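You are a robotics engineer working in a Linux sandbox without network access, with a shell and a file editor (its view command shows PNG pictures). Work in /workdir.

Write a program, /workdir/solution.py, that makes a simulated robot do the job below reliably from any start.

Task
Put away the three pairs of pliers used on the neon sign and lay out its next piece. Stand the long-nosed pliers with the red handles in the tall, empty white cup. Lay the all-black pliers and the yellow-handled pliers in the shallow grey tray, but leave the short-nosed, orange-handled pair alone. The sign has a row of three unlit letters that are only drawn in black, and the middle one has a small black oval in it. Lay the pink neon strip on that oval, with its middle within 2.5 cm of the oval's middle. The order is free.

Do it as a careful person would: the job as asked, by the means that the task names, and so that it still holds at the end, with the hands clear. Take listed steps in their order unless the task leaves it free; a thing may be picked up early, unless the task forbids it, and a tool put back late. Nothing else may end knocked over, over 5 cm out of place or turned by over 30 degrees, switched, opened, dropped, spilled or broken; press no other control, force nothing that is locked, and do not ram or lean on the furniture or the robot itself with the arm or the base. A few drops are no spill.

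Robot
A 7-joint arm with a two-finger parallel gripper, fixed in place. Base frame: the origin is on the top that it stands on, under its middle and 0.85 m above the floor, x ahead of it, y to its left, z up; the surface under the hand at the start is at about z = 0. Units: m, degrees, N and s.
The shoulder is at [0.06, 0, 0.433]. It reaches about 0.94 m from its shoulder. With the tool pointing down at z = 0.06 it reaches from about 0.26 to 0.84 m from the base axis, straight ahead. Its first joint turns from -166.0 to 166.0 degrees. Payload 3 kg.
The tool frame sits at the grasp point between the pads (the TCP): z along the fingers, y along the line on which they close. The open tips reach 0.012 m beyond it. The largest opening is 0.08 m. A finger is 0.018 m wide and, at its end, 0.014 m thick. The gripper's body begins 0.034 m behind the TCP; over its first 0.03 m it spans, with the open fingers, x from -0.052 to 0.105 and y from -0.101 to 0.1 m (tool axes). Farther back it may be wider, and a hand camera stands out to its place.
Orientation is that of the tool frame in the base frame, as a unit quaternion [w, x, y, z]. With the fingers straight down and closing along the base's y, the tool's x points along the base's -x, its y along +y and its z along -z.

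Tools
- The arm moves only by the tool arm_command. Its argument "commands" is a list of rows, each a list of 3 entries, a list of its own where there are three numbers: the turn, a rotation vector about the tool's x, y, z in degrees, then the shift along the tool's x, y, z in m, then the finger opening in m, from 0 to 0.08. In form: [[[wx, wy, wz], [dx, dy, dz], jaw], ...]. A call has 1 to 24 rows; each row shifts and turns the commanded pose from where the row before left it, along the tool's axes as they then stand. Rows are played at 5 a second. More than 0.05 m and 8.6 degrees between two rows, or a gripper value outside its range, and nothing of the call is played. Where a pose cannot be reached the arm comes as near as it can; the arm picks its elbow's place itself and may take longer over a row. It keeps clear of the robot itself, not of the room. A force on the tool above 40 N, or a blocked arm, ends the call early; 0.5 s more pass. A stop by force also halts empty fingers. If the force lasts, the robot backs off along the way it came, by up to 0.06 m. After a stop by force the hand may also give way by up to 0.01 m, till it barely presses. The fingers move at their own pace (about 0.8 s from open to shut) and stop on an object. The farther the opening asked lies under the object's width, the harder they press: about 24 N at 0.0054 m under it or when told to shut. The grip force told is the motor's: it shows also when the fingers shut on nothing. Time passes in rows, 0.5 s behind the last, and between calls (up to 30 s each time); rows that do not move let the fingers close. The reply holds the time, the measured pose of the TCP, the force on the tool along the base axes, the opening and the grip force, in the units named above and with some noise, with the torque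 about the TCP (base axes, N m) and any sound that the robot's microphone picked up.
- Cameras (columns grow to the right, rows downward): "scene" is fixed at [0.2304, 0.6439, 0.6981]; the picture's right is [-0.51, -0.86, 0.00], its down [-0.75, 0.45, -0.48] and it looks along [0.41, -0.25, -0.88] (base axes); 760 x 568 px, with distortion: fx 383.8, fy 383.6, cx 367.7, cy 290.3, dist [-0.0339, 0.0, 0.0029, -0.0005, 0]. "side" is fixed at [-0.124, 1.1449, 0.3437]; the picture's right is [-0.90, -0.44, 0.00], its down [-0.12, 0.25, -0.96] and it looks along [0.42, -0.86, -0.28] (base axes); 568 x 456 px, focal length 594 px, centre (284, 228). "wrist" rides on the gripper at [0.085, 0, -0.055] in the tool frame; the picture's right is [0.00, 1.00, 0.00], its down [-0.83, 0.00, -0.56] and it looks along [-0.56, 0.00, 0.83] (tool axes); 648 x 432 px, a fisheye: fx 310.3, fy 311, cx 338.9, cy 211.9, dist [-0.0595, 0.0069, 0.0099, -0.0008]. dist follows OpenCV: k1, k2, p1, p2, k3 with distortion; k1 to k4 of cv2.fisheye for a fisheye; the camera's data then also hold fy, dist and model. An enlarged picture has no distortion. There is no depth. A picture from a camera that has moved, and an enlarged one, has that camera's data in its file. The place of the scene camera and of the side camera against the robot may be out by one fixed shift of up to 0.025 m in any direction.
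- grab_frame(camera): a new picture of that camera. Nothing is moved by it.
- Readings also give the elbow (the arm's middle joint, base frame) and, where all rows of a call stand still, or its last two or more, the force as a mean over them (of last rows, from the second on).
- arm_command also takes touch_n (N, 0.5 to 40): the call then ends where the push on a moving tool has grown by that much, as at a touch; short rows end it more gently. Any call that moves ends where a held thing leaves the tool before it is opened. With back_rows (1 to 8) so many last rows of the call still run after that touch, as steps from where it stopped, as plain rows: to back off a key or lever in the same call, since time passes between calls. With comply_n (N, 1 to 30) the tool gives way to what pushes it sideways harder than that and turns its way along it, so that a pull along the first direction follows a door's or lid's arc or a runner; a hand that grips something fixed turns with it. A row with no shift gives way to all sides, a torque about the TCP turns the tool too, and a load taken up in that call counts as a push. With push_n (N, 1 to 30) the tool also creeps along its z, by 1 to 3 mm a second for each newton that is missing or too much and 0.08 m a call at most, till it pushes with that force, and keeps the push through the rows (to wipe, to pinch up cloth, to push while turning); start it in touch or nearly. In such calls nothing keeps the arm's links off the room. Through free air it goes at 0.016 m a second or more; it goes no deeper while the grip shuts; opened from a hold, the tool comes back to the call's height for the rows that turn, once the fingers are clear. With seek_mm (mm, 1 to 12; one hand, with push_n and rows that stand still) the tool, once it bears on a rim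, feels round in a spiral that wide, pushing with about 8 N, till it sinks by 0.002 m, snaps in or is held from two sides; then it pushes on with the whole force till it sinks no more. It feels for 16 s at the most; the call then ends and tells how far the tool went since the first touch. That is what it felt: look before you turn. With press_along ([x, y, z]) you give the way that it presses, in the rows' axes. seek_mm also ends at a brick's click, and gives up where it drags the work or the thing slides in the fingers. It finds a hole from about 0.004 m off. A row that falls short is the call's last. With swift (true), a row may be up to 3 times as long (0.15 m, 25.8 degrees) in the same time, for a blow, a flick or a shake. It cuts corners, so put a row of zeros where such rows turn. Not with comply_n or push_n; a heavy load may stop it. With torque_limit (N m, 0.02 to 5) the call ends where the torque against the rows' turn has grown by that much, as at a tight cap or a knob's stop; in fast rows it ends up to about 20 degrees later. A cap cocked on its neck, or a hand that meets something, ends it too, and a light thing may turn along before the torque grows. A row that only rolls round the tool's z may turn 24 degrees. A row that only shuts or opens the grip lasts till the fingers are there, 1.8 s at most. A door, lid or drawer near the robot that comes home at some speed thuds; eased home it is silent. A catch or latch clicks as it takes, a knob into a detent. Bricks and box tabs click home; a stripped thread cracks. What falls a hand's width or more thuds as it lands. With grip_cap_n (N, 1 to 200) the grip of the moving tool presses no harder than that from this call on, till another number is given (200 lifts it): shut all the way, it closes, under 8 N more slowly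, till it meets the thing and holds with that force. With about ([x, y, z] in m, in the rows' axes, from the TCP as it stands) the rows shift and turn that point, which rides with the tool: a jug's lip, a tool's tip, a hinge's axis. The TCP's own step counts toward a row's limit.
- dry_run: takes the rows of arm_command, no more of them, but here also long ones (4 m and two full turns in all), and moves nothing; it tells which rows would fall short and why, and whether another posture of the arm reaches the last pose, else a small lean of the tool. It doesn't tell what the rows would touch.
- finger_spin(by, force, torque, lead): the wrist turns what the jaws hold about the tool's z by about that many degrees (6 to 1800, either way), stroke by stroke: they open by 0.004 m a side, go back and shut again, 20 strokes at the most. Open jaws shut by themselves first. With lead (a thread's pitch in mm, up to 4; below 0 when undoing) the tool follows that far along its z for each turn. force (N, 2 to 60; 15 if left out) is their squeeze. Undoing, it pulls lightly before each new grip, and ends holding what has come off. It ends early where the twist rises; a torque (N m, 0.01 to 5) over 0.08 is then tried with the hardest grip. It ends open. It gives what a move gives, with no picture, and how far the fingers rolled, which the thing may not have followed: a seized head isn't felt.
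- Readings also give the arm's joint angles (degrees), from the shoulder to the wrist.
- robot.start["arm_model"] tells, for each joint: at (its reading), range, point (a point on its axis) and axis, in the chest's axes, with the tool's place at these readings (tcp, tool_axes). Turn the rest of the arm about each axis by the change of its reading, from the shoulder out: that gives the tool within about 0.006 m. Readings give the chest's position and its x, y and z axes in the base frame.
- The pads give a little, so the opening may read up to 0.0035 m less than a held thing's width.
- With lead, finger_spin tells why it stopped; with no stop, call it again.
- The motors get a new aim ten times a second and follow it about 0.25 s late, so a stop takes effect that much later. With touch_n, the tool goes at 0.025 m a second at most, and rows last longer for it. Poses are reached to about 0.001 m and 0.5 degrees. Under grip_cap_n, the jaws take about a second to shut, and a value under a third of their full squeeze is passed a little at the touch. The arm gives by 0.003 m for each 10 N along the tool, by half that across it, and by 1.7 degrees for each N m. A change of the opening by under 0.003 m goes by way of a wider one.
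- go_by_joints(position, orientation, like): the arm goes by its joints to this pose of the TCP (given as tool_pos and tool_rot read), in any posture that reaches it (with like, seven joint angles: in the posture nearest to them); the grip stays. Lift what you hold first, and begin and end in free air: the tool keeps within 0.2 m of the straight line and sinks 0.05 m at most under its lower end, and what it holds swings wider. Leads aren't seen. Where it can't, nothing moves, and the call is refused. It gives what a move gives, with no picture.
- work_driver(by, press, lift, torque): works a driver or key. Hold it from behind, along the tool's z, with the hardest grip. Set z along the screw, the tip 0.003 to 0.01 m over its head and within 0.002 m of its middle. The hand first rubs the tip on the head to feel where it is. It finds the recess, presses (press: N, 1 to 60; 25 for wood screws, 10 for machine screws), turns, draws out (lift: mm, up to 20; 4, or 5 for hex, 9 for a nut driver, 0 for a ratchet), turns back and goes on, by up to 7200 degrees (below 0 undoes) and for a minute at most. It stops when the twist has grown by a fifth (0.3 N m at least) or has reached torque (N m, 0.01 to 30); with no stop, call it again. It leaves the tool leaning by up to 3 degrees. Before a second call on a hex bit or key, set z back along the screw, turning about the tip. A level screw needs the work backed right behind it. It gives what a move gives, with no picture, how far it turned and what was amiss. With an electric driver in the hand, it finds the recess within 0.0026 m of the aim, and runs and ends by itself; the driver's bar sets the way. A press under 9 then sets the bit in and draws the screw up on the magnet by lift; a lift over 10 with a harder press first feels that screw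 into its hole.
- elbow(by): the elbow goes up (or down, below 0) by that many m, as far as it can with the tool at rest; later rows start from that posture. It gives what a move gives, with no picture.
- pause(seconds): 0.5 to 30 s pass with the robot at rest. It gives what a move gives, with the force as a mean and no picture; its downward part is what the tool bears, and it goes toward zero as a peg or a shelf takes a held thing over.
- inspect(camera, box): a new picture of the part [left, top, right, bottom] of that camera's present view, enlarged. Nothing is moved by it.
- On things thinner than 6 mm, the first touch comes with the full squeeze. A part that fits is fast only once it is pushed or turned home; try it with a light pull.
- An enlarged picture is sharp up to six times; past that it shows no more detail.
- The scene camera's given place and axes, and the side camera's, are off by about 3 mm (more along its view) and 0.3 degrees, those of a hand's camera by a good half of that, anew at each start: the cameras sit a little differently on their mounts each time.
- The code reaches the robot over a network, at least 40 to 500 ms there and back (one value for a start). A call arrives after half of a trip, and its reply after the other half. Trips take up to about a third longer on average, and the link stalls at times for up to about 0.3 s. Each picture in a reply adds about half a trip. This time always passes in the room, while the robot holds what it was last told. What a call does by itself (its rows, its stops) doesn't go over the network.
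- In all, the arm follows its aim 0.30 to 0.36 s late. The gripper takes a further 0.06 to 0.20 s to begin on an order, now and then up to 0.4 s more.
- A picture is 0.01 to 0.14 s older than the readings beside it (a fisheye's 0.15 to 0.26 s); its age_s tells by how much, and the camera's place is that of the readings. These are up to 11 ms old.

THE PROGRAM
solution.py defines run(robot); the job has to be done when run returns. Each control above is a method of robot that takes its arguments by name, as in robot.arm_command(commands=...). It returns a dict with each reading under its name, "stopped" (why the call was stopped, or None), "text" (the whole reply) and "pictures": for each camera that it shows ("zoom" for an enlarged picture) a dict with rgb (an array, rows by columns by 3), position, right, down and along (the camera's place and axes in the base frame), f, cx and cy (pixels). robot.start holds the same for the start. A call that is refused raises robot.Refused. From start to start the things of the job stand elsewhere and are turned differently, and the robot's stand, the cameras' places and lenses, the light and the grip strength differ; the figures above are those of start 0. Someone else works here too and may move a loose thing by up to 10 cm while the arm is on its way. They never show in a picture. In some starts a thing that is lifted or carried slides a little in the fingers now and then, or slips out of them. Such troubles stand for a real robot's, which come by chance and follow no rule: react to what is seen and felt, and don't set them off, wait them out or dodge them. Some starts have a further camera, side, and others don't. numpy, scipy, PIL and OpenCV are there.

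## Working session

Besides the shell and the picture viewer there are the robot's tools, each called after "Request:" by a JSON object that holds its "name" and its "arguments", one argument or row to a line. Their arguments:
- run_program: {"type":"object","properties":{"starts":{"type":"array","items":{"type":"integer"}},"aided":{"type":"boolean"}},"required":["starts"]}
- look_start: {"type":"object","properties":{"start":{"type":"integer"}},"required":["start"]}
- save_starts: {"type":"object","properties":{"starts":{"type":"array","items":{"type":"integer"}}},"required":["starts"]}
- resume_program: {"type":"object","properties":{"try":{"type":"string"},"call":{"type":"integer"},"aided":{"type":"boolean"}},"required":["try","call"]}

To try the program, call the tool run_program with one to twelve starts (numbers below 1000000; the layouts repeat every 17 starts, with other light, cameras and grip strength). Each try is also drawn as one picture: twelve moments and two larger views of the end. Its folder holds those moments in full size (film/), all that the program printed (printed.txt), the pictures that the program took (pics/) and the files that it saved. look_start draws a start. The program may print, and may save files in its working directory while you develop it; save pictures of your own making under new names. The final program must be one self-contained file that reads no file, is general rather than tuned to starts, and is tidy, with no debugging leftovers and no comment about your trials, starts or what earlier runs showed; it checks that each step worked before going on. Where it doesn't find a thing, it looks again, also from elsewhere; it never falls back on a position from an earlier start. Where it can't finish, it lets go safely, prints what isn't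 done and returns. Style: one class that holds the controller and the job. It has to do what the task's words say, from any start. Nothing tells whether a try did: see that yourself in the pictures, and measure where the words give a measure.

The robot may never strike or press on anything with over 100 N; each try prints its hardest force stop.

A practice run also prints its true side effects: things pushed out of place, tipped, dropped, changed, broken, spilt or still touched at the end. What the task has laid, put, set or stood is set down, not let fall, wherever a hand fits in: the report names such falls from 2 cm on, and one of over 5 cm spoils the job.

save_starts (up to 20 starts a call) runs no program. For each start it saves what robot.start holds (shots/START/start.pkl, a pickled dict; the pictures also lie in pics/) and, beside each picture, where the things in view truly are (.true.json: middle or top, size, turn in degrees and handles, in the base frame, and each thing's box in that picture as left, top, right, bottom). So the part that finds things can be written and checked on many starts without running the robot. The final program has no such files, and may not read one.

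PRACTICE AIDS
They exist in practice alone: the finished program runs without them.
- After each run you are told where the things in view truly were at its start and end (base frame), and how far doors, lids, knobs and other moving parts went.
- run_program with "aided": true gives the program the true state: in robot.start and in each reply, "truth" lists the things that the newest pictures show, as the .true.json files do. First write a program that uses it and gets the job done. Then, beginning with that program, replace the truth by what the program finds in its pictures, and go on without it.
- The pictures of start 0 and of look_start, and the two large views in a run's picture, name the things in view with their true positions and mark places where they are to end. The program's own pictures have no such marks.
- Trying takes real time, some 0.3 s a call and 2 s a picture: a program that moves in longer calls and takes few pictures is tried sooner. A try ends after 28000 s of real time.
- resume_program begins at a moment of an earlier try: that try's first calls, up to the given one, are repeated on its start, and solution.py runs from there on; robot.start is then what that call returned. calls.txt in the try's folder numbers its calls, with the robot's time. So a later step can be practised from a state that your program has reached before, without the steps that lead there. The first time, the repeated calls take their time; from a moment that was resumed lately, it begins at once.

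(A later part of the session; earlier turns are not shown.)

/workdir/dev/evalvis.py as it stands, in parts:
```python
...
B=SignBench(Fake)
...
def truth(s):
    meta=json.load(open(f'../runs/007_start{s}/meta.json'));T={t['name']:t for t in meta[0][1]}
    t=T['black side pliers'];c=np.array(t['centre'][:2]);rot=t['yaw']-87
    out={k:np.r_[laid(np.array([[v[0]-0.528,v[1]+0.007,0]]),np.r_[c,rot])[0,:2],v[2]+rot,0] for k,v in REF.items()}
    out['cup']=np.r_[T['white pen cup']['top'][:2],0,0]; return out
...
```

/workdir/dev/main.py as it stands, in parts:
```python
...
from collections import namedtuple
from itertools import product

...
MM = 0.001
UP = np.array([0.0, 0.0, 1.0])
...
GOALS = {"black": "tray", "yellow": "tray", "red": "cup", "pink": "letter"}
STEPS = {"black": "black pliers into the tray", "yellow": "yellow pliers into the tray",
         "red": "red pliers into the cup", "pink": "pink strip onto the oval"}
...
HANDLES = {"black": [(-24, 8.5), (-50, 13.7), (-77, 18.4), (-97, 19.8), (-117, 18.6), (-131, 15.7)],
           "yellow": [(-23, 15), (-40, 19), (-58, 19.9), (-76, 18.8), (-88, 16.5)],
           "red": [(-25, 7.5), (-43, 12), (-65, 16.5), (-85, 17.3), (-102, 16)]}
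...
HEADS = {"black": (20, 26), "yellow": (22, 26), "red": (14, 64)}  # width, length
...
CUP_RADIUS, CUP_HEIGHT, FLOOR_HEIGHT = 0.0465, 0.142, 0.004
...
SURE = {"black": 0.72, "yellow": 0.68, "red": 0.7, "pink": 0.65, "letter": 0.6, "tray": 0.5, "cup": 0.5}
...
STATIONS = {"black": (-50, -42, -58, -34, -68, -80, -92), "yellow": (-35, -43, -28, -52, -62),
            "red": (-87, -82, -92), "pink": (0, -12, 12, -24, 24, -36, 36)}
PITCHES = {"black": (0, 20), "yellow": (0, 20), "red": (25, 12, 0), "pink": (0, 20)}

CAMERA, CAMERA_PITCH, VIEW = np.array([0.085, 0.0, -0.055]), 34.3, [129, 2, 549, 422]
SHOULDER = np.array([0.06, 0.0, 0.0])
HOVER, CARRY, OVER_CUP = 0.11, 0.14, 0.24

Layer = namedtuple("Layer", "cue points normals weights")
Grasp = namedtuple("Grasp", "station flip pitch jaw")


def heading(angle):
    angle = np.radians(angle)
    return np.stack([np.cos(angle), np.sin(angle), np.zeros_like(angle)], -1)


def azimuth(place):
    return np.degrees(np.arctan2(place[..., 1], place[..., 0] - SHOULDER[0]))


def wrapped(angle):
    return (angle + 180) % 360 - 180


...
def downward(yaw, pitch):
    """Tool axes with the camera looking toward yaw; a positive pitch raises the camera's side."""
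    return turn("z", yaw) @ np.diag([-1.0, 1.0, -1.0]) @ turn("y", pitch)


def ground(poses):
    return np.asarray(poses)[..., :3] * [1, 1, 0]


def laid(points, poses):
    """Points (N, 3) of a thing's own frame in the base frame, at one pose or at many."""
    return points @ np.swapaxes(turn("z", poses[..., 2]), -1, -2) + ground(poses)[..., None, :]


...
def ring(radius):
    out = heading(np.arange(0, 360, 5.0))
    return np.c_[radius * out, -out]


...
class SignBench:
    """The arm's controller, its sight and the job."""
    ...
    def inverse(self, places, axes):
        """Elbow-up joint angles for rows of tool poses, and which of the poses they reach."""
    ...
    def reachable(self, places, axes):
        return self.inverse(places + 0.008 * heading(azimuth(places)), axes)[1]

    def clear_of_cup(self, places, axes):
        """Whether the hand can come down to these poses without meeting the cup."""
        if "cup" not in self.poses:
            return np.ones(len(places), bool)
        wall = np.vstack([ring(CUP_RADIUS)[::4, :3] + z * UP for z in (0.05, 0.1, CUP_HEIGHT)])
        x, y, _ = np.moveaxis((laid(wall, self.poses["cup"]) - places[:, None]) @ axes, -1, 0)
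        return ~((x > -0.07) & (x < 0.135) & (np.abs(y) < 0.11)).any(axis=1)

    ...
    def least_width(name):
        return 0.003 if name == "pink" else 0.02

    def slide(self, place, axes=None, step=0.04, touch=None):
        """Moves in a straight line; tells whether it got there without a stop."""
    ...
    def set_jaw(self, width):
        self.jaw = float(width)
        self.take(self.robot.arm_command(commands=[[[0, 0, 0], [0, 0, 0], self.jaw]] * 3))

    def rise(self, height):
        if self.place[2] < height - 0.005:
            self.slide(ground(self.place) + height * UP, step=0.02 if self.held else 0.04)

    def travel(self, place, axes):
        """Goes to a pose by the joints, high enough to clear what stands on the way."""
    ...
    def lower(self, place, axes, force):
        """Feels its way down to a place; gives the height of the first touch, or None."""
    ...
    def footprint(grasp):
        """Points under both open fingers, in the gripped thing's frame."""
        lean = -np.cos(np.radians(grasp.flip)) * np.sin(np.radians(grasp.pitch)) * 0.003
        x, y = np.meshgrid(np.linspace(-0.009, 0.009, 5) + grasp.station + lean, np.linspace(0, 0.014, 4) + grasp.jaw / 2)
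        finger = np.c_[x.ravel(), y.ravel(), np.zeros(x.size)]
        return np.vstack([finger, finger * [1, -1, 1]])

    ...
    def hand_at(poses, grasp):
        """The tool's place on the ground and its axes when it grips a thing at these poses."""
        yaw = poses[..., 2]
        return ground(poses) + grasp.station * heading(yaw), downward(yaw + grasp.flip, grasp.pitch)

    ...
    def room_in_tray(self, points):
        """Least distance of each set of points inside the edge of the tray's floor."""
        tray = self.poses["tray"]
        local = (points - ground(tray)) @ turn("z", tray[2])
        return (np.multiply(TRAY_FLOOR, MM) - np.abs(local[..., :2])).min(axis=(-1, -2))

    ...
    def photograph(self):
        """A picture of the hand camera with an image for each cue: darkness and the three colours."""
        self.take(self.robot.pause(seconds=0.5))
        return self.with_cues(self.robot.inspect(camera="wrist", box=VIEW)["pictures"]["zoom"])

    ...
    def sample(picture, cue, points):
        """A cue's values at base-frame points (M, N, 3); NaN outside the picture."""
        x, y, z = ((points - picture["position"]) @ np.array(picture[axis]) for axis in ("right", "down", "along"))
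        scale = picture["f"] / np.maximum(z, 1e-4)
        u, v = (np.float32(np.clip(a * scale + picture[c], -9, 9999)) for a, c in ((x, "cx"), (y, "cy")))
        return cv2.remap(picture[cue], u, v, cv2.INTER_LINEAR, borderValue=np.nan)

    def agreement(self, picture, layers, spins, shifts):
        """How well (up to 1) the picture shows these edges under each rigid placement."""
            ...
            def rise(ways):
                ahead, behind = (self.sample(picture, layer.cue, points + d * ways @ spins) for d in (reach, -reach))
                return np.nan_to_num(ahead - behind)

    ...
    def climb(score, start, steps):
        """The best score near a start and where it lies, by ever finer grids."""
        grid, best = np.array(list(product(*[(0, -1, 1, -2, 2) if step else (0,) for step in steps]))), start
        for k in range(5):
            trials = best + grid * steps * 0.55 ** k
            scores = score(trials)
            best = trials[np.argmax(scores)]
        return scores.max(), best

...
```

```bash
cd /workdir/dev; python3 - <<'E'
s=open('main.py').read()
s=s.replace('''        for k in range(5):
            trials = best + grid * steps * 0.55 ** k''','''        for k in range(7):
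            trials = best + grid * steps * 0.65 ** k''')
s=s.replace('''HOVER, CARRY, OVER_CUP = 0.11, 0.14, 0.24
''','''HOVER, CARRY, OVER_CUP = 0.11, 0.14, 0.24
LOOK_HEIGHTS = {"tray": 0.38, "cup": 0.42}
SWEEPS = ([(0.57, -45), (0.57, 0), (0.57, 45), (0.57, 90)],  # radius and azimuth of the places looked at
          [(0.7, 105), (0.7, 65), (0.42, 25), (0.7, -20), (0.5, -75)])
PLIERS_LEAN, CUP_SETBACK = 83, 0.016
ROUNDS, TRIES = 3, 6
''')
s=s.replace('''Grasp = namedtuple("Grasp", "station flip pitch jaw")''','''Grasp = namedtuple("Grasp", "station flip pitch jaw height", defaults=[0.017])''')
s+='''
    def spot(self, picture, name, centre, span, allowance=0.0):
        """Notes a thing's pose if the picture shows it within span of a centre."""
        best = (0, None)
        for gape in (0, 7, 15, 25, 36) if name in HANDLES else (0,):
            best = max(best, self.match(picture, name, centre, span, gape), key=lambda entry: entry[0])
            if best[0] > SURE[name] + 0.08 - allowance:
                break
        if best[0] < SURE[name] - allowance:
            return False
        self.poses[name], self.leads[name] = best[1], [best[1]]
        return True

    def spot_neighbours(self, picture, name, centre):
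        for other in GOALS:
            if other not in (name, self.held) and other in self.poses:
                if np.linalg.norm(ground(self.poses[other]) - ground(centre)) < 0.25:
                    self.spot(picture, other, self.poses[other], 0.12)

    def look_at(self, point, height, swing=0):
        """A picture of a point from a camera at that height, as steeply from above as the arm allows."""
        pitches = np.array([20.0, 10, 0, -10, -20, 32])
        yaw = azimuth(point) + swing
        axes = downward(yaw, pitches)
        back = (height - point[2]) * np.tan(np.radians(CAMERA_PITCH - 8 - pitches))
        places = ground(point) + height * UP - np.outer(back, heading(yaw)) - axes @ CAMERA
        k = np.argmax(self.reachable(places, axes))
        self.travel(places[k], axes[k])
        return self.photograph()

    def survey(self, names, sweep):
        """Looks over the bench from high up and notes where each thing may be, likeliest first."""
        found = {name: [] for name in names}
        for radius, angle in sweep:
            centre = SHOULDER + radius * heading(angle)
            picture = self.look_at(centre, 0.62)
            for name in names:
                found[name].append(self.match(picture, name, centre, 0.45))
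        for name in names:
            ranked = sorted(found[name], key=lambda entry: -entry[0])
            self.leads[name] = [pose for quality, pose in ranked[:3] if quality > SURE[name] - 0.15]
            if ranked[0][0] > SURE[name]:
                self.poses[name] = ranked[0][1]

    def locate(self, name):
        """Finds a thing from close by, searching anew if it is not where it was; gives the picture."""
        level = CUP_HEIGHT * (name == "cup")
        for sweep in (None, *SWEEPS):
            if sweep:
                self.survey([name], sweep)
            for swing, lead in product((0, 45), self.leads[name]):
                with suppress(RuntimeError if not self.held else ()):
                    picture = self.look_at(ground(lead) + level * UP, LOOK_HEIGHTS.get(name, 0.33), swing)
                    if self.spot(picture, name, lead, 0.2):
                        return picture
        raise LookupError(f"nothing like the {name} one was found")

    def gauge_grip(self, picture):
        """Corrects the grasp by how the held thing has slid or tipped in the fingers."""
        layers, grasp = self.layers(self.held, 0), self.grasp

        def score(changes):
            slid, sunk, tipped = changes.T
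            spins = self.axes @ np.swapaxes(downward(grasp.flip, grasp.pitch + tipped), -1, -2)
            gripped = np.c_[grasp.station + slid, 0 * slid, grasp.height + sunk]
            quality = self.agreement(picture, layers, spins, self.place - (spins @ gripped[..., None])[..., 0])
            return quality - np.abs(changes) @ [1, 6, 0.002]

        changes = np.array(list(product(np.arange(-12, 13) * 0.003, (0, -0.003, 0.003), np.arange(-10, 11) * 4)))
        quality, (slid, sunk, tipped) = self.climb(score, changes[np.argmax(score(changes))], np.array([MM, MM, 1.5]))
        if quality > 0.4:
            self.grasp = grasp._replace(station=grasp.station + slid, pitch=grasp.pitch + tipped, height=grasp.height + sunk)

    # ---------------------------------------------------------------- planning

    def plan_grasp(self, name):
        """The grasp with most room for the fingers from which the thing can also be put in its place."""
        pose, rated = self.poses[name], []
        body = self.body(name, pose[3])
        for (rank, station), (steepness, pitch), flip, slack in product(
                enumerate(STATIONS[name]), enumerate(PITCHES[name]), (0, 180), (0.003, 0.0045, 0.006, 0.008)):
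            half = np.abs(body[np.abs(body[:, 0] - station * MM) < 0.01, 1]).max()
            grasp = Grasp(station * MM, flip, pitch, min(0.08, 2 * (half + slack)))
            room = self.room(name, laid(self.footprint(grasp), pose))
            missed = sum(2 * (miss.station == grasp.station) + (miss.flip == flip) + (miss.jaw == grasp.jaw) for miss in self.misses[name])
            rated.append((min(room, slack, 0.006) / MM - 10 * slack - 0.4 * rank - steepness - missed, grasp))
        grasps = [grasp for _, grasp in sorted(rated, key=lambda entry: -entry[0])]
        places, axes = map(np.array, zip(*[self.hand_at(pose, grasp) for grasp in grasps]))
        usable = self.reachable(places + 0.015 * UP, axes) & self.reachable(places + HOVER * UP, axes)
        hopeless = set()
        for grasp in compress(grasps, usable & self.clear_of_cup(places, axes)):
            if (grasp.flip, grasp.pitch) not in hopeless:
                if self.plan_insertion(grasp) if name == "red" else self.plan_release(name, grasp):
                    return grasp
                hopeless.add((grasp.flip, grasp.pitch))
        raise RuntimeError("no grasp is within reach")

    def plan_release(self, name, grasp):
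        """The tool's place on the ground, axes and outward lean for laying a thing in its place, or None."""
        goal, body = self.poses[GOALS[name]], self.body(name, 0)
        if name == "pink":
            poses = goal + np.outer(np.arange(0, 360, 30), [0, 0, 1, 0])
        else:
            spots = np.array(list(product(np.arange(-8, 9) / 100, np.arange(-6, 7) / 100, [0], range(0, 360, 90))))
            yaws, middle = goal[2] + spots[:, 3], (body[:, 0].min() + body[:, 0].max()) / 2
            poses = laid(spots[:, :3], goal) - middle * heading(yaws) + np.outer(yaws, UP)
        points = laid(np.vstack([body[::2], self.footprint(grasp)]), poses)
        places, axes = self.hand_at(poses, grasp)
        room = self.room(name, points)
        merit = -np.abs(wrapped(poses[:, 2] + grasp.flip - azimuth(places))) / 60
        if name != "pink":
            room = np.minimum(room, self.room_in_tray(points))
            aside = np.abs(spots[:, 1]).clip(0, 0.04) * (spots[:, 3] % 180 == 0)
            merit += 300 * aside - 40 * np.linalg.norm(places - SHOULDER, axis=1)
        merit += room.clip(0, 0.014) / MM
        order = np.argsort(-merit)
        order = order[(room > 0.004)[order] & self.clear_of_cup(places, axes)[order]][:150]
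        for lean in (0, 4, 8) if len(order) else ():
            tilt = Rotation.from_rotvec(lean * heading(azimuth(places[order]) - 90), degrees=True).as_matrix()
            usable = self.reachable(places[order] + 0.012 * UP, tilt @ axes[order])
            if usable.any():
                k = np.argmax(usable)
                return places[order[k]], tilt[k] @ axes[order[k]], lean
        return None

    def plan_insertion(self, grasp):
        """The tool's place and axes with the held pliers' nose on the floor of the cup, or None."""
        pitch = grasp.pitch + PLIERS_LEAN * np.cos(np.radians(grasp.flip))
        if abs(pitch) > 88:
            return None
        cup = ground(self.poses["cup"])
        height = FLOOR_HEIGHT + (HEADS["red"][1] * MM - grasp.station) * np.sin(np.radians(PLIERS_LEAN))
        ways = azimuth(cup) + np.array([80, 65, 95, 50, -80, -65, -50, 35, -35])
        axes, places = downward(ways + 180 * (pitch > 0), pitch), cup + height * UP - CUP_SETBACK * heading(ways)
        usable = self.reachable(places, axes) & self.reachable(places + (CUP_HEIGHT + 0.03) * UP, axes)
        return (places[np.argmax(usable)], axes[np.argmax(usable)]) if usable.any() else None

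    # ---------------------------------------------------------------- the job

    def pick(self, name):
        if GOALS[name] not in self.poses:
            self.locate(GOALS[name])
        self.set_jaw(0.08)
        picture = self.locate(name)
        planned = self.poses[name]
        self.spot_neighbours(picture, name, planned)
        grasp = self.plan_grasp(name)
        place, axes = self.hand_at(planned, grasp)
        self.travel(place + HOVER * UP, axes)
        if not self.spot(self.photograph(), name, planned, 0.03, allowance=0.12):
            raise RuntimeError("it is no longer where it was")
        place, axes = self.hand_at(self.poses[name], grasp)
        if np.linalg.norm(ground(self.poses[name] - planned)) > 0.015 or abs(wrapped(self.poses[name][2] - planned[2])) > 100:
            raise RuntimeError("it is no longer where it was")
        self.jaw = float(grasp.jaw)
        self.slide(place + (HOVER - 0.01) * UP, axes)
        touch = self.lower(place + 0.008 * UP, axes, 4) or self.place[2]
        if touch < 0.022 + 0.005 * min(len(self.misses[name]), 4):
            self.set_jaw(0.0)
        if not self.least_width(name) < self.reading["width"] < grasp.jaw - 0.003:
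            self.misses[name].append(grasp)
            self.let_go(grasp.jaw)
            raise RuntimeError("the fingers did not get round it")
        self.held, self.grasp = name, grasp._replace(jaw=self.reading["width"] + 0.012, height=self.place[2])
        self.picked_at = (place, axes)
        self.slide(self.place + 0.03 * UP, step=0.01)
        self.rise(HOVER)

    def let_go(self, width):
        self.held = None
        self.set_jaw(min(width, 0.08))
        self.slide(self.place + 0.02 * UP, step=0.01)
        self.rise(HOVER)

    def lay(self, name, leeway):
        """Sets the held thing down in the tray or on the oval."""
        picture = self.locate(GOALS[name])
        self.gauge_grip(picture)
        self.spot_neighbours(picture, name, self.poses[GOALS[name]])
        plan = self.plan_release(name, self.grasp._replace(pitch=np.clip(self.grasp.pitch, -10, 40)))
        if plan is None:
            raise RuntimeError("there is no free place within reach")
        place, axes, lean = plan
        self.travel(place + HOVER * UP, axes)
        touch = self.lower(place + 0.005 * UP, axes, 3) or 0
        if touch > self.grasp.height + 0.008 + 0.0016 * lean + leeway:
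            self.rise(HOVER)
            raise RuntimeError("something is in the way")
        self.poses.pop(name)
        self.leads[name] = [place]
        self.let_go(self.grasp.jaw)

    def stand_in_cup(self):
        self.gauge_grip(self.locate("cup"))
        plan = self.plan_insertion(self.grasp)
        if plan is None:
            raise RuntimeError("the cup is out of reach")
        (place, axes), cup = plan, self.poses["cup"]
        above = place + (CUP_HEIGHT + 0.03) * UP
        self.travel(above, axes)
        inside = self.slide(place + 0.07 * UP, axes, 0.005, touch=2.5)
        if inside:
            quality, pose = self.match(self.photograph(), "cup", cup, 0.02)
            inside = quality > 0.25 and np.linalg.norm(ground(pose - cup)) < 0.02
        if not inside or (self.lower(place - 0.012 * UP, axes, 3) or 0) > place[2] + 0.02:
            self.slide(above, axes, 0.01)
            raise RuntimeError("the nose did not go into the cup")
        self.slide(self.place + 0.003 * UP)
        self.held = None
        self.poses.pop("red")
        self.leads["red"] = [place]
        self.set_jaw(self.grasp.jaw + 0.003)
        self.slide(self.place - 0.06 * axes[:, 2] + 0.02 * UP, step=0.01)
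        self.rise(above[2])

    def put_back(self):
        place, axes = self.picked_at
        self.travel(place + HOVER * UP, axes)
        self.lower(place + 0.005 * UP, axes, 3)
        self.let_go(self.grasp.jaw)

    def is_done(self, name, picture):
        """Whether a fresh picture of its place shows the thing there."""
        goal = self.poses[GOALS[name]]
        if name == "red":
            mouth = np.stack([ring(radius)[:, :3] for radius in np.linspace(0.01, CUP_RADIUS, 12)]) + CUP_HEIGHT * UP
            return np.mean(self.sample(picture, "red", laid(mouth, goal)) > 0.35) > 0.015
        if not self.spot(picture, name, goal, 0.15):
            return False
        pose = self.poses[name]
        if name == "pink":
            return np.linalg.norm(ground(pose - goal)) < 0.01
        return self.room_in_tray(laid(self.body(name, pose[3]), pose)) > -0.006

    def see_to(self, name):
        for attempt in range(TRIES):
            try:
                if not self.held:
                    self.pick(name)
                if name == "red":
                    self.stand_in_cup()
                else:
                    self.lay(name, leeway=0.004 * attempt)
                self.set_jaw(0.08)
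                if self.is_done(name, self.locate(GOALS[name])):
                    return
                print(f"{STEPS[name]}: it is not in its place")
            except (RuntimeError, self.robot.Refused) as trouble:
                print(f"{STEPS[name]}: {trouble}")
            except LookupError as trouble:
                print(f"{STEPS[name]}: {trouble}")
                break
        if self.held:
            self.put_back()

    def undone(self):
        names = []
        for goal in ("letter", "tray", "cup"):
            waiting = [name for name in GOALS if GOALS[name] == goal]
            with suppress(RuntimeError, LookupError, self.robot.Refused):
                picture = self.locate(goal)
                waiting = [name for name in waiting if not self.is_done(name, picture)]
            names += waiting
        return [name for name in GOALS if name in names]

    def work(self):
        self.survey(list(SURE), SWEEPS[0])
        waiting = list(GOALS)
        for _ in range(ROUNDS):
            for name in waiting:
                self.see_to(name)
            waiting = self.undone()
            if not waiting:
                break
        print("Not done: " + ", ".join(STEPS[name] for name in waiting) if waiting else "All done.")


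def run(robot):
    SignBench(robot).work()
'''
s=s.replace('from itertools import product','from contextlib import suppress\nfrom itertools import compress, product')
open('main.py','w').write(s)
E
cat > dbg.py <<'E'


import time, traceback
LOG = open('log.txt', 'w')
def log(*a): print(*a, file=LOG, flush=True)
def rr(x, n=4): return None if x is None else np.round(np.array(x, float), n).tolist()
KEYS = {'black side pliers': 'black', 'yellow and black pliers': 'yellow', 'long nose pliers': 'red', 'pink neon piece': 'pink', 'white pen cup': 'cup', 'tray for cut strokes': 'tray'}
class Spy:
    def __init__(s, r): s.r = r; s.start = r.start; s.Refused = r.Refused; s.n = 0; s.T = {}
    def __getattr__(s, k):
        def f(**kw):
            s.n += 1
            r = getattr(s.r, k)(**kw)
            if k == 'inspect': log(f'#{s.n} PIC')
            elif k != 'pause': log(f'#{s.n} {k[:3]} t={r["time_s"]}', r['tool_pos'], 'w', r['width'], (r['stopped'] or '')[:60], r['joint angles'] if k == 'go_by_joints' else '')
            for t in r.get('truth') or []:
                if t['name'] in KEYS:
                    v = np.r_[t.get('centre') or t['top'], t['yaw'], t.get('tilt', 0)]
                    o = s.T.get(t['name'])
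                    if o is None or np.abs(v - o)[:3].max() > 0.002 or np.abs(v - o)[3:].max() > 2:
                        log('      TRUE', KEYS[t['name']], rr(v), 'rel', rr(np.linalg.norm(v[:3] - r['tool_pos'])) if 'tool_pos' in r else ''); s.T[t['name']] = v
            return r
        return f
class Dbg(SignBench):
    def match(s, p, name, c, span, gape=0):
        r = super().match(p, name, c, span, gape)
        if span < 0.4 or r[0] > SURE[name] - .15: log('   match', name, gape, f'{r[0]:.2f}', rr(r[1]))
        return r
    def plan_grasp(s, name):
        g = super().plan_grasp(name); log('   GRASP', name, rr(g)); return g
    def gauge_grip(s, p):
        a = s.grasp; super().gauge_grip(p); log('   GAUGE', rr(a), rr(s.grasp))
    def is_done(s, name, p):
        r = super().is_done(name, p); log('   DONE?', name, r); return r
def print(*a, _p=print, **k):
    if 'file' not in k: _p('>>>', *a, file=LOG, flush=True)
    _p(*a, **k)
def run(robot):
    b = Dbg(Spy(robot)); t = time.process_time()
    try: b.work()
    except Exception: log(traceback.format_exc()); print('CRASH', traceback.format_exc()[-600:])
    log('cpu', time.process_time() - t)
E
cat > build.sh <<'E'
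cd /workdir
if [ "$1" = dbg ]; then cat dev/main.py dev/dbg.py > solution.py; else cp dev/main.py solution.py; fi
python3 -c "import ast;ast.parse(open('solution.py').read())"
E
cat > tplan.py <<'E'
from evalvis import *
for s in (1,5,11,25):
    B.poses=truth(s)
    for n in GOALS:
        t=time.time();g=B.plan_grasp(n)
        p=B.plan_insertion(g) if n=='red' else B.plan_release(n,g)
        q=np.degrees(B.inverse(p[0][None]+0.012*UP,p[1][None])[0][0]).round()
        print(s,n,np.round(g,4),p[0].round(3),p[2:],q,f'{time.time()-t:.1f}s')
        if n in('black','yellow'):
            yaw=np.degrees(np.arctan2(-p[1][0,1],p[1][1,1]))-g.flip
            B.poses[n]=np.r_[(p[0]-g.station*heading(yaw))[:2],yaw,0]
        else: B.poses.pop(n)
E
OMP_NUM_THREADS=1 python3 tplan.py
```

```text
1 black [-0.05    0.      0.      0.0533  0.017 ] [0.405 0.66  0.   ] (0,) [62. 76.  0. 59. -0. 45. 62.] 0.4s
1 yellow [-3.50e-02  0.00e+00  2.00e+01  6.13e-02  1.70e-02] [0.363 0.74  0.   ] (8,) [ 70.  85.  -0.  45. -31.  39. -86.] 0.6s
1 red [-8.70e-02  1.80e+02  2.50e+01  5.75e-02  1.70e-02] [0.138 0.624 0.154] () [  70.   44.    0.  100.   67.   67. -141.] 0.2s
1 pink [0.    0.    0.    0.024 0.017] [0.496 0.22  0.   ] (0,) [ 27.  46.  -0. 129.   0.   5.  -3.] 0.2s
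5 black [-0.05    0.      0.      0.0533  0.017 ] [ 0.718  0.144 -0.   ] (0,) [12. 62. -0. 87. -0. 31. 57.] 0.4s
5 yellow [-0.035   0.      0.      0.0613  0.017 ] [ 0.799  0.161 -0.   ] (0,) [12. 79.  0. 52. -0. 49. 57.] 0.3s
5 red [-8.70e-02  1.80e+02  2.50e+01  5.75e-02  1.70e-02] [0.359 0.375 0.154] () [  35.   29.    0.  129.   70.   63. -156.] 0.2s
5 pink [0.    0.    0.    0.024 0.017] [ 0.47  -0.231  0.   ] (0,) [-29.  45.  -0. 132.   0.   3. -14.] 0.2s
11 black [-0.05    0.      0.      0.0533  0.017 ] [0.379 0.71  0.   ] (4,) [  66.   84.   -0.   44.   -0.   48. -114.] 0.5sTraceback (most recent call last):
  File "/workdir/dev/tplan.py", line 5, in <module>
    t=time.time();g=B.plan_grasp(n)
                    ~~~~~~~~~~~~^^^
  File "/workdir/dev/main.py", line 521, in plan_grasp
    raise RuntimeError("no grasp is within reach")
RuntimeError: no grasp is within reach
```

```bash
cd /workdir/dev; cat > treach.py <<'E'
from evalvis import *
r=np.arange(0.7,0.95,0.004)
for z in (0.016,0.06,0.11,0.24):
  out=[]
  for lean in (0,4,8,12,20,30):
    P=SHOULDER+np.outer(r,[1,0,0])+z*UP
    A=np.tile(downward(0.,-lean),(len(r),1,1))
    q,ok=B.inverse(P,A); k=np.flatnonzero(ok)[-1]
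    out.append(f'{lean}:{r[k]:.3f}(j4 {np.degrees(q[k,3]):.0f})')
  print(z,*out)
E
python3 treach.py
```

```text
0.016 0:0.776(j4 28) 4:0.788(j4 30) 8:0.800(j4 27) 12:0.808(j4 35) 20:0.828(j4 27) 30:0.840(j4 34)
0.06 0:0.788(j4 28) 4:0.800(j4 31) 8:0.812(j4 31) 12:0.824(j4 27) 20:0.840(j4 35) 30:0.856(j4 36)
0.11 0:0.796(j4 35) 4:0.812(j4 27) 8:0.824(j4 27) 12:0.836(j4 27) 20:0.856(j4 27) 30:0.872(j4 36)
0.24 0:0.808(j4 27) 4:0.820(j4 34) 8:0.836(j4 27) 12:0.848(j4 31) 20:0.872(j4 30) 30:0.896(j4 32)
```

```bash
cd /workdir/dev; python3 - <<'E'
s=open('main.py').read()
a=s.index('        hopeless = set()');b=s.index('    # ---------------------------------------------------------------- the job')
s=s[:a]+'''        best = {}
        for merit, grasp in compress(rated, usable & self.clear_of_cup(places, axes)):
            best.setdefault((grasp.flip, grasp.pitch), (merit, grasp))
        plans = [(merit, grasp, self.plan_insertion(grasp) if name == "red" else self.plan_release(name, grasp))
                 for merit, grasp in best.values()]
        plans = [(merit + 0.25 * release.merit, grasp) for merit, grasp, release in plans if release]
        if not plans:
            raise RuntimeError("no grasp is within reach")
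        return max(plans)[1]

    def plan_release(self, name, grasp):
        """The best way to lay a thing in its place, leaning the hand outward if it is far; or None."""
        goal, body = self.poses[GOALS[name]], self.body(name, 0)
        if name == "pink":
            poses = goal + np.outer(np.arange(0, 360, 30), [0, 0, 1, 0])
        else:
            spots = np.array(list(product(np.arange(-8, 9) / 100, np.arange(-9, 10) * 0.006, [0], range(0, 360, 30))))
            yaws, middle = goal[2] + spots[:, 3], (body[:, 0].min() + body[:, 0].max()) / 2
            poses = laid(spots[:, :3], goal) - middle * heading(yaws) + np.outer(yaws, UP)
        points = laid(np.vstack([body[::3], self.footprint(grasp)]), poses)
        places, axes = self.hand_at(poses, grasp)
        room, usable = self.room(name, points), self.clear_of_cup(places, axes)
        merit = -np.abs(wrapped(poses[:, 2] + grasp.flip - azimuth(places))) / 90 - 30 * (room < 0.004)
        if name != "pink":
            room = np.minimum(room, self.room_in_tray(points))
            usable &= self.room_in_tray(points) > 0.004
            beside_middle = np.abs(spots[:, 1]).clip(0, 0.048) * (spots[:, 3] % 180 == 0)
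            merit += 200 * beside_middle * (name == "black") - 40 * np.linalg.norm(places - SHOULDER, axis=1)
        outward, leans = heading(azimuth(places)), np.array([0, 4, 8, 12, 16])
        lifts = np.outer(((places[:, None] - points) @ outward[..., None]).max(axis=(1, 2)), np.sin(np.radians(leans)))
        merits = (merit + room.clip(0, 0.012) / MM)[:, None] - 0.5 * lifts / MM
        options = np.argwhere(usable[:, None] & (lifts < 0.016))
        options = options[np.argsort(-merits[tuple(options.T)])]
        for start in range(0, len(options), 200):
            k, lean = options[start:start + 200].T
            leaning = Rotation.from_rotvec(leans[lean, None] * np.cross(outward[k], UP), degrees=True).as_matrix() @ axes[k]
            for n in np.flatnonzero(self.reachable(places[k] + (grasp.height + lifts[k, lean, None]) * UP, leaning)):
                return Release(merits[k[n], lean[n]], places[k[n]], leaning[n], grasp.height + lifts[k[n], lean[n]])
        return None

    def plan_insertion(self, grasp):
        """The best way to bring the held pliers nose down onto the floor of the cup, or None."""
        pitch = grasp.pitch + PLIERS_LEAN * np.cos(np.radians(grasp.flip))
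        if abs(pitch) > 88:
            return None
        cup = ground(self.poses["cup"])
        height = FLOOR_HEIGHT + (HEADS["red"][1] * MM - grasp.station) * np.sin(np.radians(PLIERS_LEAN))
        ways = azimuth(cup) + np.array([80, 65, 95, 50, -80, -65, -50, 35, -35])
        axes, places = downward(ways + 180 * (pitch > 0), pitch), cup - CUP_SETBACK * heading(ways)
        usable = self.reachable(places + height * UP, axes) & self.reachable(places + (height + CUP_HEIGHT) * UP, axes)
        return next((Release(0, places[k], axes[k], height) for k in np.flatnonzero(usable)), None)

'''+s[b:]
s=s.replace('''        grasps = [grasp for _, grasp in sorted(rated, key=lambda entry: -entry[0])]
        places, axes = map(np.array, zip(*[self.hand_at(pose, grasp) for grasp in grasps]))''','''        rated.sort(reverse=True)
        places, axes = map(np.array, zip(*[self.hand_at(pose, grasp) for _, grasp in rated]))''')
s=s.replace('places + 0.008 * heading(azimuth(places))','places + 0.005 * heading(azimuth(places))')
s=s.replace('''Grasp = namedtuple''','''Release = namedtuple("Release", "merit place axes height")
Grasp = namedtuple''')
s=s.replace('''        place, axes, lean = plan
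        self.travel(place + HOVER * UP, axes)
        touch = self.lower(place + 0.005 * UP, axes, 3) or 0
        if touch > self.grasp.height + 0.008 + 0.0016 * lean + leeway:''','''        _, place, axes, height = plan
        self.travel(place + HOVER * UP, axes)
        touch = self.lower(place + (height - 0.01) * UP, axes, 3) or 0
        if touch > height + 0.008 + leeway:''')
s=s.replace('''        (place, axes), cup = plan, self.poses["cup"]
''','''        place, axes, cup = plan.place + plan.height * UP, plan.axes, self.poses["cup"]
''')
s=s.replace('"yellow": (0, 20)','"yellow": (0, 20, 30)')
open('main.py','w').write(s)
s=open('tplan.py').read()
s=s.replace("B.inverse(p[0][None]+0.012*UP,p[1][None])","B.inverse(p.place[None]+p.height*UP,p.axes[None])").replace("p[0].round(3),p[2:],","p.place.round(3),round(p.merit,1),round(p.height,3),round(np.degrees(np.arccos(-p.axes[2,2]))),").replace("p[1][","p.axes[").replace("(p[0]-","(p.place-").replace("np.round(g,4)","np.round(g,4).tolist()")
open('tplan.py','w').write(s)
E
OMP_NUM_THREADS=1 python3 tplan.py
```

```text
1 black [-0.05, 180.0, 0.0, 0.0533, 0.017] [0.379 0.664 0.   ] -11.0 0.017 0 [64. 73.  0. 64. -0. 43. 64.] 1.2s
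1 yellow [-0.035, 0.0, 0.0, 0.0613, 0.017] [0.361 0.736 0.   ] -26.1 0.023 8 [68. 85. -0. 42. -0. 45. 68.] 1.6s
1 red [-0.087, 180.0, 25.0, 0.0575, 0.017] [0.138 0.624 0.   ] 0 0.154 58 [  70.   46.    0.  100.   67.   66. -142.] 0.3s
1 pink [0.0, 180.0, 0.0, 0.024, 0.017] [0.496 0.22  0.   ] 12.0 0.017 0 [ 27.  45.  -0. 130.   0.   5.  -3.] 0.3s
5 black [-0.05, 180.0, 0.0, 0.0533, 0.017] [0.701 0.166 0.   ] -8.0 0.017 0 [14. 60. -0. 91. -0. 29. 60.] 1.2s
5 yellow [-0.035, 0.0, 0.0, 0.0613, 0.017] [ 0.739  0.229 -0.   ] -19.7 0.017 0 [19. 69.  0. 73. -0. 39. 34.] 1.4s
5 red [-0.087, 180.0, 25.0, 0.0575, 0.017] [0.359 0.375 0.   ] 0 0.154 58 [  35.   31.    0.  129.   70.   63. -157.] 0.3s
5 pink [0.0, 180.0, 0.0, 0.024, 0.017] [ 0.47  -0.231  0.   ] 11.8 0.017 0 [-29.  44.  -0. 133.   0.   3. -14.] 0.3s
11 black [-0.05, 180.0, 0.0, 0.0533, 0.017] [0.379 0.714 0.   ] -14.2 0.02 4 [66. 84. -0. 43. -0. 49. 66.] 1.2s
11 yellow [-0.035, 0.0, 20.0, 0.0613, 0.017] [0.353 0.787 0.   ] -33.3 0.031 34 [  70.   89.   -1.   41.  -33.   22. -110.] 1.9s
11 red [-0.087, 180.0, 25.0, 0.0575, 0.017] [0.174 0.687 0.   ] 0 0.154 58 [  68.   55.    0.   82.   65.   69. -134.] 0.3s
11 pink [0.0, 180.0, 0.0, 0.024, 0.017] [0.496 0.27  0.   ] 12.0 0.017 0 [ 32.  46.  -0. 125.   0.   9.   2.] 0.3s
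25 black [-0.05, 180.0, 0.0, 0.0533, 0.017] [0.379 0.664 0.   ] -11.0 0.017 0 [64. 73.  0. 64. -0. 43. 64.] 1.2s
25 yellow [-0.035, 0.0, 0.0, 0.0613, 0.017] [0.361 0.736 0.   ] -26.1 0.023 8 [68. 85. -0. 42. -0. 45. 68.] 1.5s
25 red [-0.087, 180.0, 25.0, 0.0575, 0.017] [0.125 0.734 0.   ] 0 0.154 58 [  73.   63.    0.   69.   63.   71. -128.] 0.3s
25 pink [0.0, 180.0, 0.0, 0.024, 0.017] [0.496 0.22  0.   ] 12.0 0.017 0 [ 27.  45.  -0. 130.   0.   5.  -3.] 0.3s
```

```bash
cd /workdir; sed -i 's/- 0.4 \* rank - steepness - missed/- 0.4 * rank - steepness - flip \/ 180 - missed/' dev/main.py; sh dev/build.sh dbg
```

```text
(no output)
```

Request:
{"name": "run_program", "arguments": {
  "starts": [0,11],
  "aided": true
}}

```text
start 0: the program ran to its end; ended at 710 s after 431 calls; force stops 1, the hardest at 40 N; side effects: none; picture: runs/008_start0/film.png
truly, at the start (base frame, m): long nose pliers middle [0.45, 0.006, 0.009], turned -104.0 degrees; white pen cup top [0.163, 0.507, 0.004], turned 41.0 degrees; black side pliers middle [0.528, -0.007, 0.009], turned 87.0 degrees; tray for cut strokes top [0.412, 0.65, 0.003], turned 90.0 degrees; yellow and black pliers middle [0.578, -0.079, 0.009], turned 113.0 degrees; pink neon piece middle [0.397, 0.328, 0.01], turned 90.0 degrees; upper letter outline top [0.485, 0.193, 0.004], turned 90.0 degrees; glue bottle middle [0.65, 0.0, 0.044], turned 110.0 degrees; moving handle of the long nose pliers middle [0.471, 0.022, 0.009], turned to 0.0 degrees (shut 0.0, open 32.0); longer bendable neon piece middle [0.666, 0.132, 0.01], turned 84.0 degrees; moving handle of the black side pliers middle [0.51, -0.006, 0.009], turned to 0.0 degrees (shut 0.0, open 32.0); segment middle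 [0.667, 0.145, 0.01], turned to 0.0 degrees (shut -60.0, open 60.0); neon sign middle [0.622, 0.176, 0.008], turned 90.0 degrees; segment middle [0.668, 0.155, 0.01], turned to 0.0 degrees (shut -60.0, open 60.0); segment middle [0.669, 0.165, 0.01], turned to 0.0 degrees (shut -60.0, open 60.0); moving handle of the yellow and black pliers middle [0.563, -0.092, 0.009], turned to -0.0 degrees (shut 0.0, open 32.0)
truly, at the end (base frame, m): long nose pliers middle [0.455, 0.011, 0.009], turned -103.0 degrees; white pen cup top [0.164, 0.506, 0.004], turned 41.0 degrees; black side pliers middle [0.528, -0.005, 0.009], turned 76.0 degrees; tray for cut strokes top [0.412, 0.65, 0.003], turned 90.0 degrees; yellow and black pliers middle [0.574, -0.078, 0.009], turned 109.0 degrees; pink neon piece middle [0.397, 0.328, 0.01], turned 90.0 degrees; upper letter outline top [0.485, 0.193, 0.004], turned 90.0 degrees; moving handle of the long nose pliers middle [0.475, 0.028, 0.009], turned to -0.0 degrees (shut 0.0, open 32.0); moving handle of the black side pliers middle [0.509, -0.001, 0.009], turned to 0.0 degrees (shut 0.0, open 32.0); moving handle of the yellow and black pliers middle [0.558, -0.09, 0.009], turned to -0.0 degrees (shut 0.0, open 32.0); glue bottle middle [0.65, 0.0, 0.044], turned 110.0 degrees; neon sign middle [0.622, 0.176, 0.008], turned 90.0 degrees; longer bendable neon piece middle [0.666, 0.132, 0.01], turned 84.0 degrees; segment middle [0.669, 0.165, 0.01], turned to -0.0 degrees (shut -60.0, open 60.0); shorter bendable neon piece middle [0.654, -0.128, 0.01], turned -10.0 degrees; segment middle [0.664, -0.129, 0.01], turned to 0.0 degrees (shut -60.0, open 60.0)
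truly, parts that move: moving handle of the long nose pliers turns from 0 (shut) to 32 (open) degrees: 0 at the start, 0 to 0 on the way, -0 at the end; moving handle of the black side pliers turns from 0 (shut) to 32 (open) degrees: 0 at the start, 0 to 0 on the way, 0 at the end; segment turns from -60 (shut) to 60 (open) degrees: 0 at the start, 0 to 0 on the way, 0 at the end; segment turns from -60 (shut) to 60 (open) degrees: 0 at the start, 0 to 0 on the way, 0 at the end; segment turns from -60 (shut) to 60 (open) degrees: 0 at the start, 0 to 0 on the way, -0 at the end; moving handle of the yellow and black pliers turns from 0 (shut) to 32 (open) degrees: -0 at the start, -0 to 0.8 on the way, -0 at the end; segment turns from -60 (shut) to 60 (open) degrees: -0 at the start, -0 to -0 on the way, 0 at the end; segment turns from -60 (shut) to 60 (open) degrees: -0 at the start, -0 to -0 on the way, 0 at the end
black pliers into the tray: nothing like the tray one was found
yellow pliers into the tray: the fingers did not get round it
yellow pliers into the tray: the fingers did not get round it
yellow pliers into the tray: the fingers did not get round it
yellow pliers into the tray: nothing like the tray one was found
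red pliers into the cup: the nose did not go into the cup
red pliers into the cup: the nose did not go into the cup
red pliers into the cup: the nose did not go into the cup
red pliers into the cup: the nose did not go into the cup
red pliers into the cup: the nose did not go into the cup
red pliers into the cup: the nose did not go into the cup
CRASH e "solution.py", line 649, in put_back
    self.lower(place + 0.005 * UP, axes, 3)
    ~~~~~~~~~~^^^^^^^^^^^^^^^^^^^^^^^^^^^^^
  File "solution.py", line 260, in lower
    if not self.slide(goal, axes, step, touch=force):
           ~~~~~~~~~~^^^^^^^^^^^^^^^^^^^^^^^^^^^^^^^
  File "solution.py", line 223, in slide
    self.take(self.robot.arm_command(commands=rows[k:k + 24], **guard))
    ~~~~~~~~~^^^^^^^^^^^^^^^^^^^^^^^^^^^^^^^^^^^^^^^^^^^^^^^^^^^^^^^^^^
  File "solution.py", line 207, in take
    raise RuntimeError("it slipped out of the fingers")
RuntimeError: it slipped out of the fingers

start 11: the program ran to its end; ended at 560 s after 326 calls; force stops 0; side effects: none; picture: runs/008_start11/film.png
truly, at the start (base frame, m): long nose pliers middle [0.45, 0.106, 0.009], turned -104.0 degrees; white pen cup top [0.159, 0.692, 0.004], turned 98.0 degrees; black side pliers middle [0.528, 0.093, 0.009], turned 87.0 degrees; tray for cut strokes top [0.413, 0.75, 0.003], turned 90.0 degrees; yellow and black pliers middle [0.578, 0.021, 0.009], turned 113.0 degrees; pink neon piece middle [0.397, 0.428, 0.01], turned 90.0 degrees; upper letter outline top [0.485, 0.292, 0.004], turned 90.0 degrees; soldering iron middle [0.398, -0.123, 0.107], turned -54.0 degrees; temperature dial middle [0.436, -0.179, 0.066], turned to 180.0 degrees (shut 0.0, open 270.0); moving handle of the yellow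 and black pliers middle [0.563, 0.008, 0.009], turned to -0.0 degrees (shut 0.0, open 32.0); soldering station switch middle [0.454, -0.168, 0.037], turned to 12.0 degrees (shut -12.0, open 12.0); moving handle of the black side pliers middle [0.51, 0.094, 0.009], turned to 0.0 degrees (shut 0.0, open 32.0); shorter bendable neon piece middle [0.654, -0.028, 0.01], turned -10.0 degrees; glue bottle middle [0.65, 0.1, 0.044], turned 110.0 degrees; moving handle of the long nose pliers middle [0.471, 0.122, 0.009], turned to 0.0 degrees (shut 0.0, open 32.0); soldering station middle [0.382, -0.17, 0.057], turned 119.0 degrees
truly, at the end (base frame, m): long nose pliers middle [0.127, 0.707, 0.082], turned -33.0 degrees; white pen cup top [0.135, 0.706, 0.004], turned 97.0 degrees; black side pliers middle [0.398, 0.715, 0.009], turned 178.0 degrees; tray for cut strokes top [0.413, 0.75, 0.003], turned 90.0 degrees; yellow and black pliers middle [0.365, 0.788, 0.009], turned -145.0 degrees; pink neon piece middle [0.496, 0.27, 0.01], turned 32.0 degrees; upper letter outline top [0.485, 0.292, 0.004], turned 90.0 degrees; moving handle of the long nose pliers middle [0.129, 0.725, 0.101], turned to 0.4 degrees (shut 0.0, open 32.0); marker pen middle [0.23, 0.9, 0.009], turned 170.0 degrees; moving handle of the yellow and black pliers middle [0.381, 0.775, 0.009], turned to 0.0 degrees (shut 0.0, open 32.0); moving handle of the black side pliers middle [0.398, 0.696, 0.009], turned to 0.0 degrees (shut 0.0, open 32.0)
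truly, parts that move: temperature dial turns from 0 (shut) to 270 (open) degrees: 180 at the start, 180 to 180 on the way, 180 at the end; moving handle of the yellow and black pliers turns from 0 (shut) to 32 (open) degrees: -0 at the start, -0 to -0 on the way, 0 at the end; soldering station switch turns from -12 (shut) to 12 (open) degrees: 12 at the start, 12 to 12 on the way, 12 at the end; moving handle of the black side pliers turns from 0 (shut) to 32 (open) degrees: 0 at the start, 0 to 0 on the way, 0 at the end; moving handle of the long nose pliers turns from 0 (shut) to 32 (open) degrees: 0 at the start, 0 to 1.5 on the way, 0.4 at the end; segment turns from -60 (shut) to 60 (open) degrees: 0 at the start, 0 to 0 on the way, 0 at the end; segment turns from -60 (shut) to 60 (open) degrees: 0 at the start, 0 to 0 on the way, 0 at the end; segment turns from -60 (shut) to 60 (open) degrees: 0 at the start, 0 to 0 on the way, 0 at the end
yellow pliers into the tray: the fingers did not get round it
yellow pliers into the tray: the fingers did not get round it
red pliers into the cup: the nose did not go into the cup
red pliers into the cup: the nose did not go into the cup
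red pliers into the cup: the nose did not go into the cup
red pliers into the cup: the nose did not go into the cup
red pliers into the cup: the nose did not go into the cup
red pliers into the cup: it slipped out of the fingers
red pliers into the cup: the fingers did not get round it
red pliers into the cup: the fingers did not get round it
All done.
```

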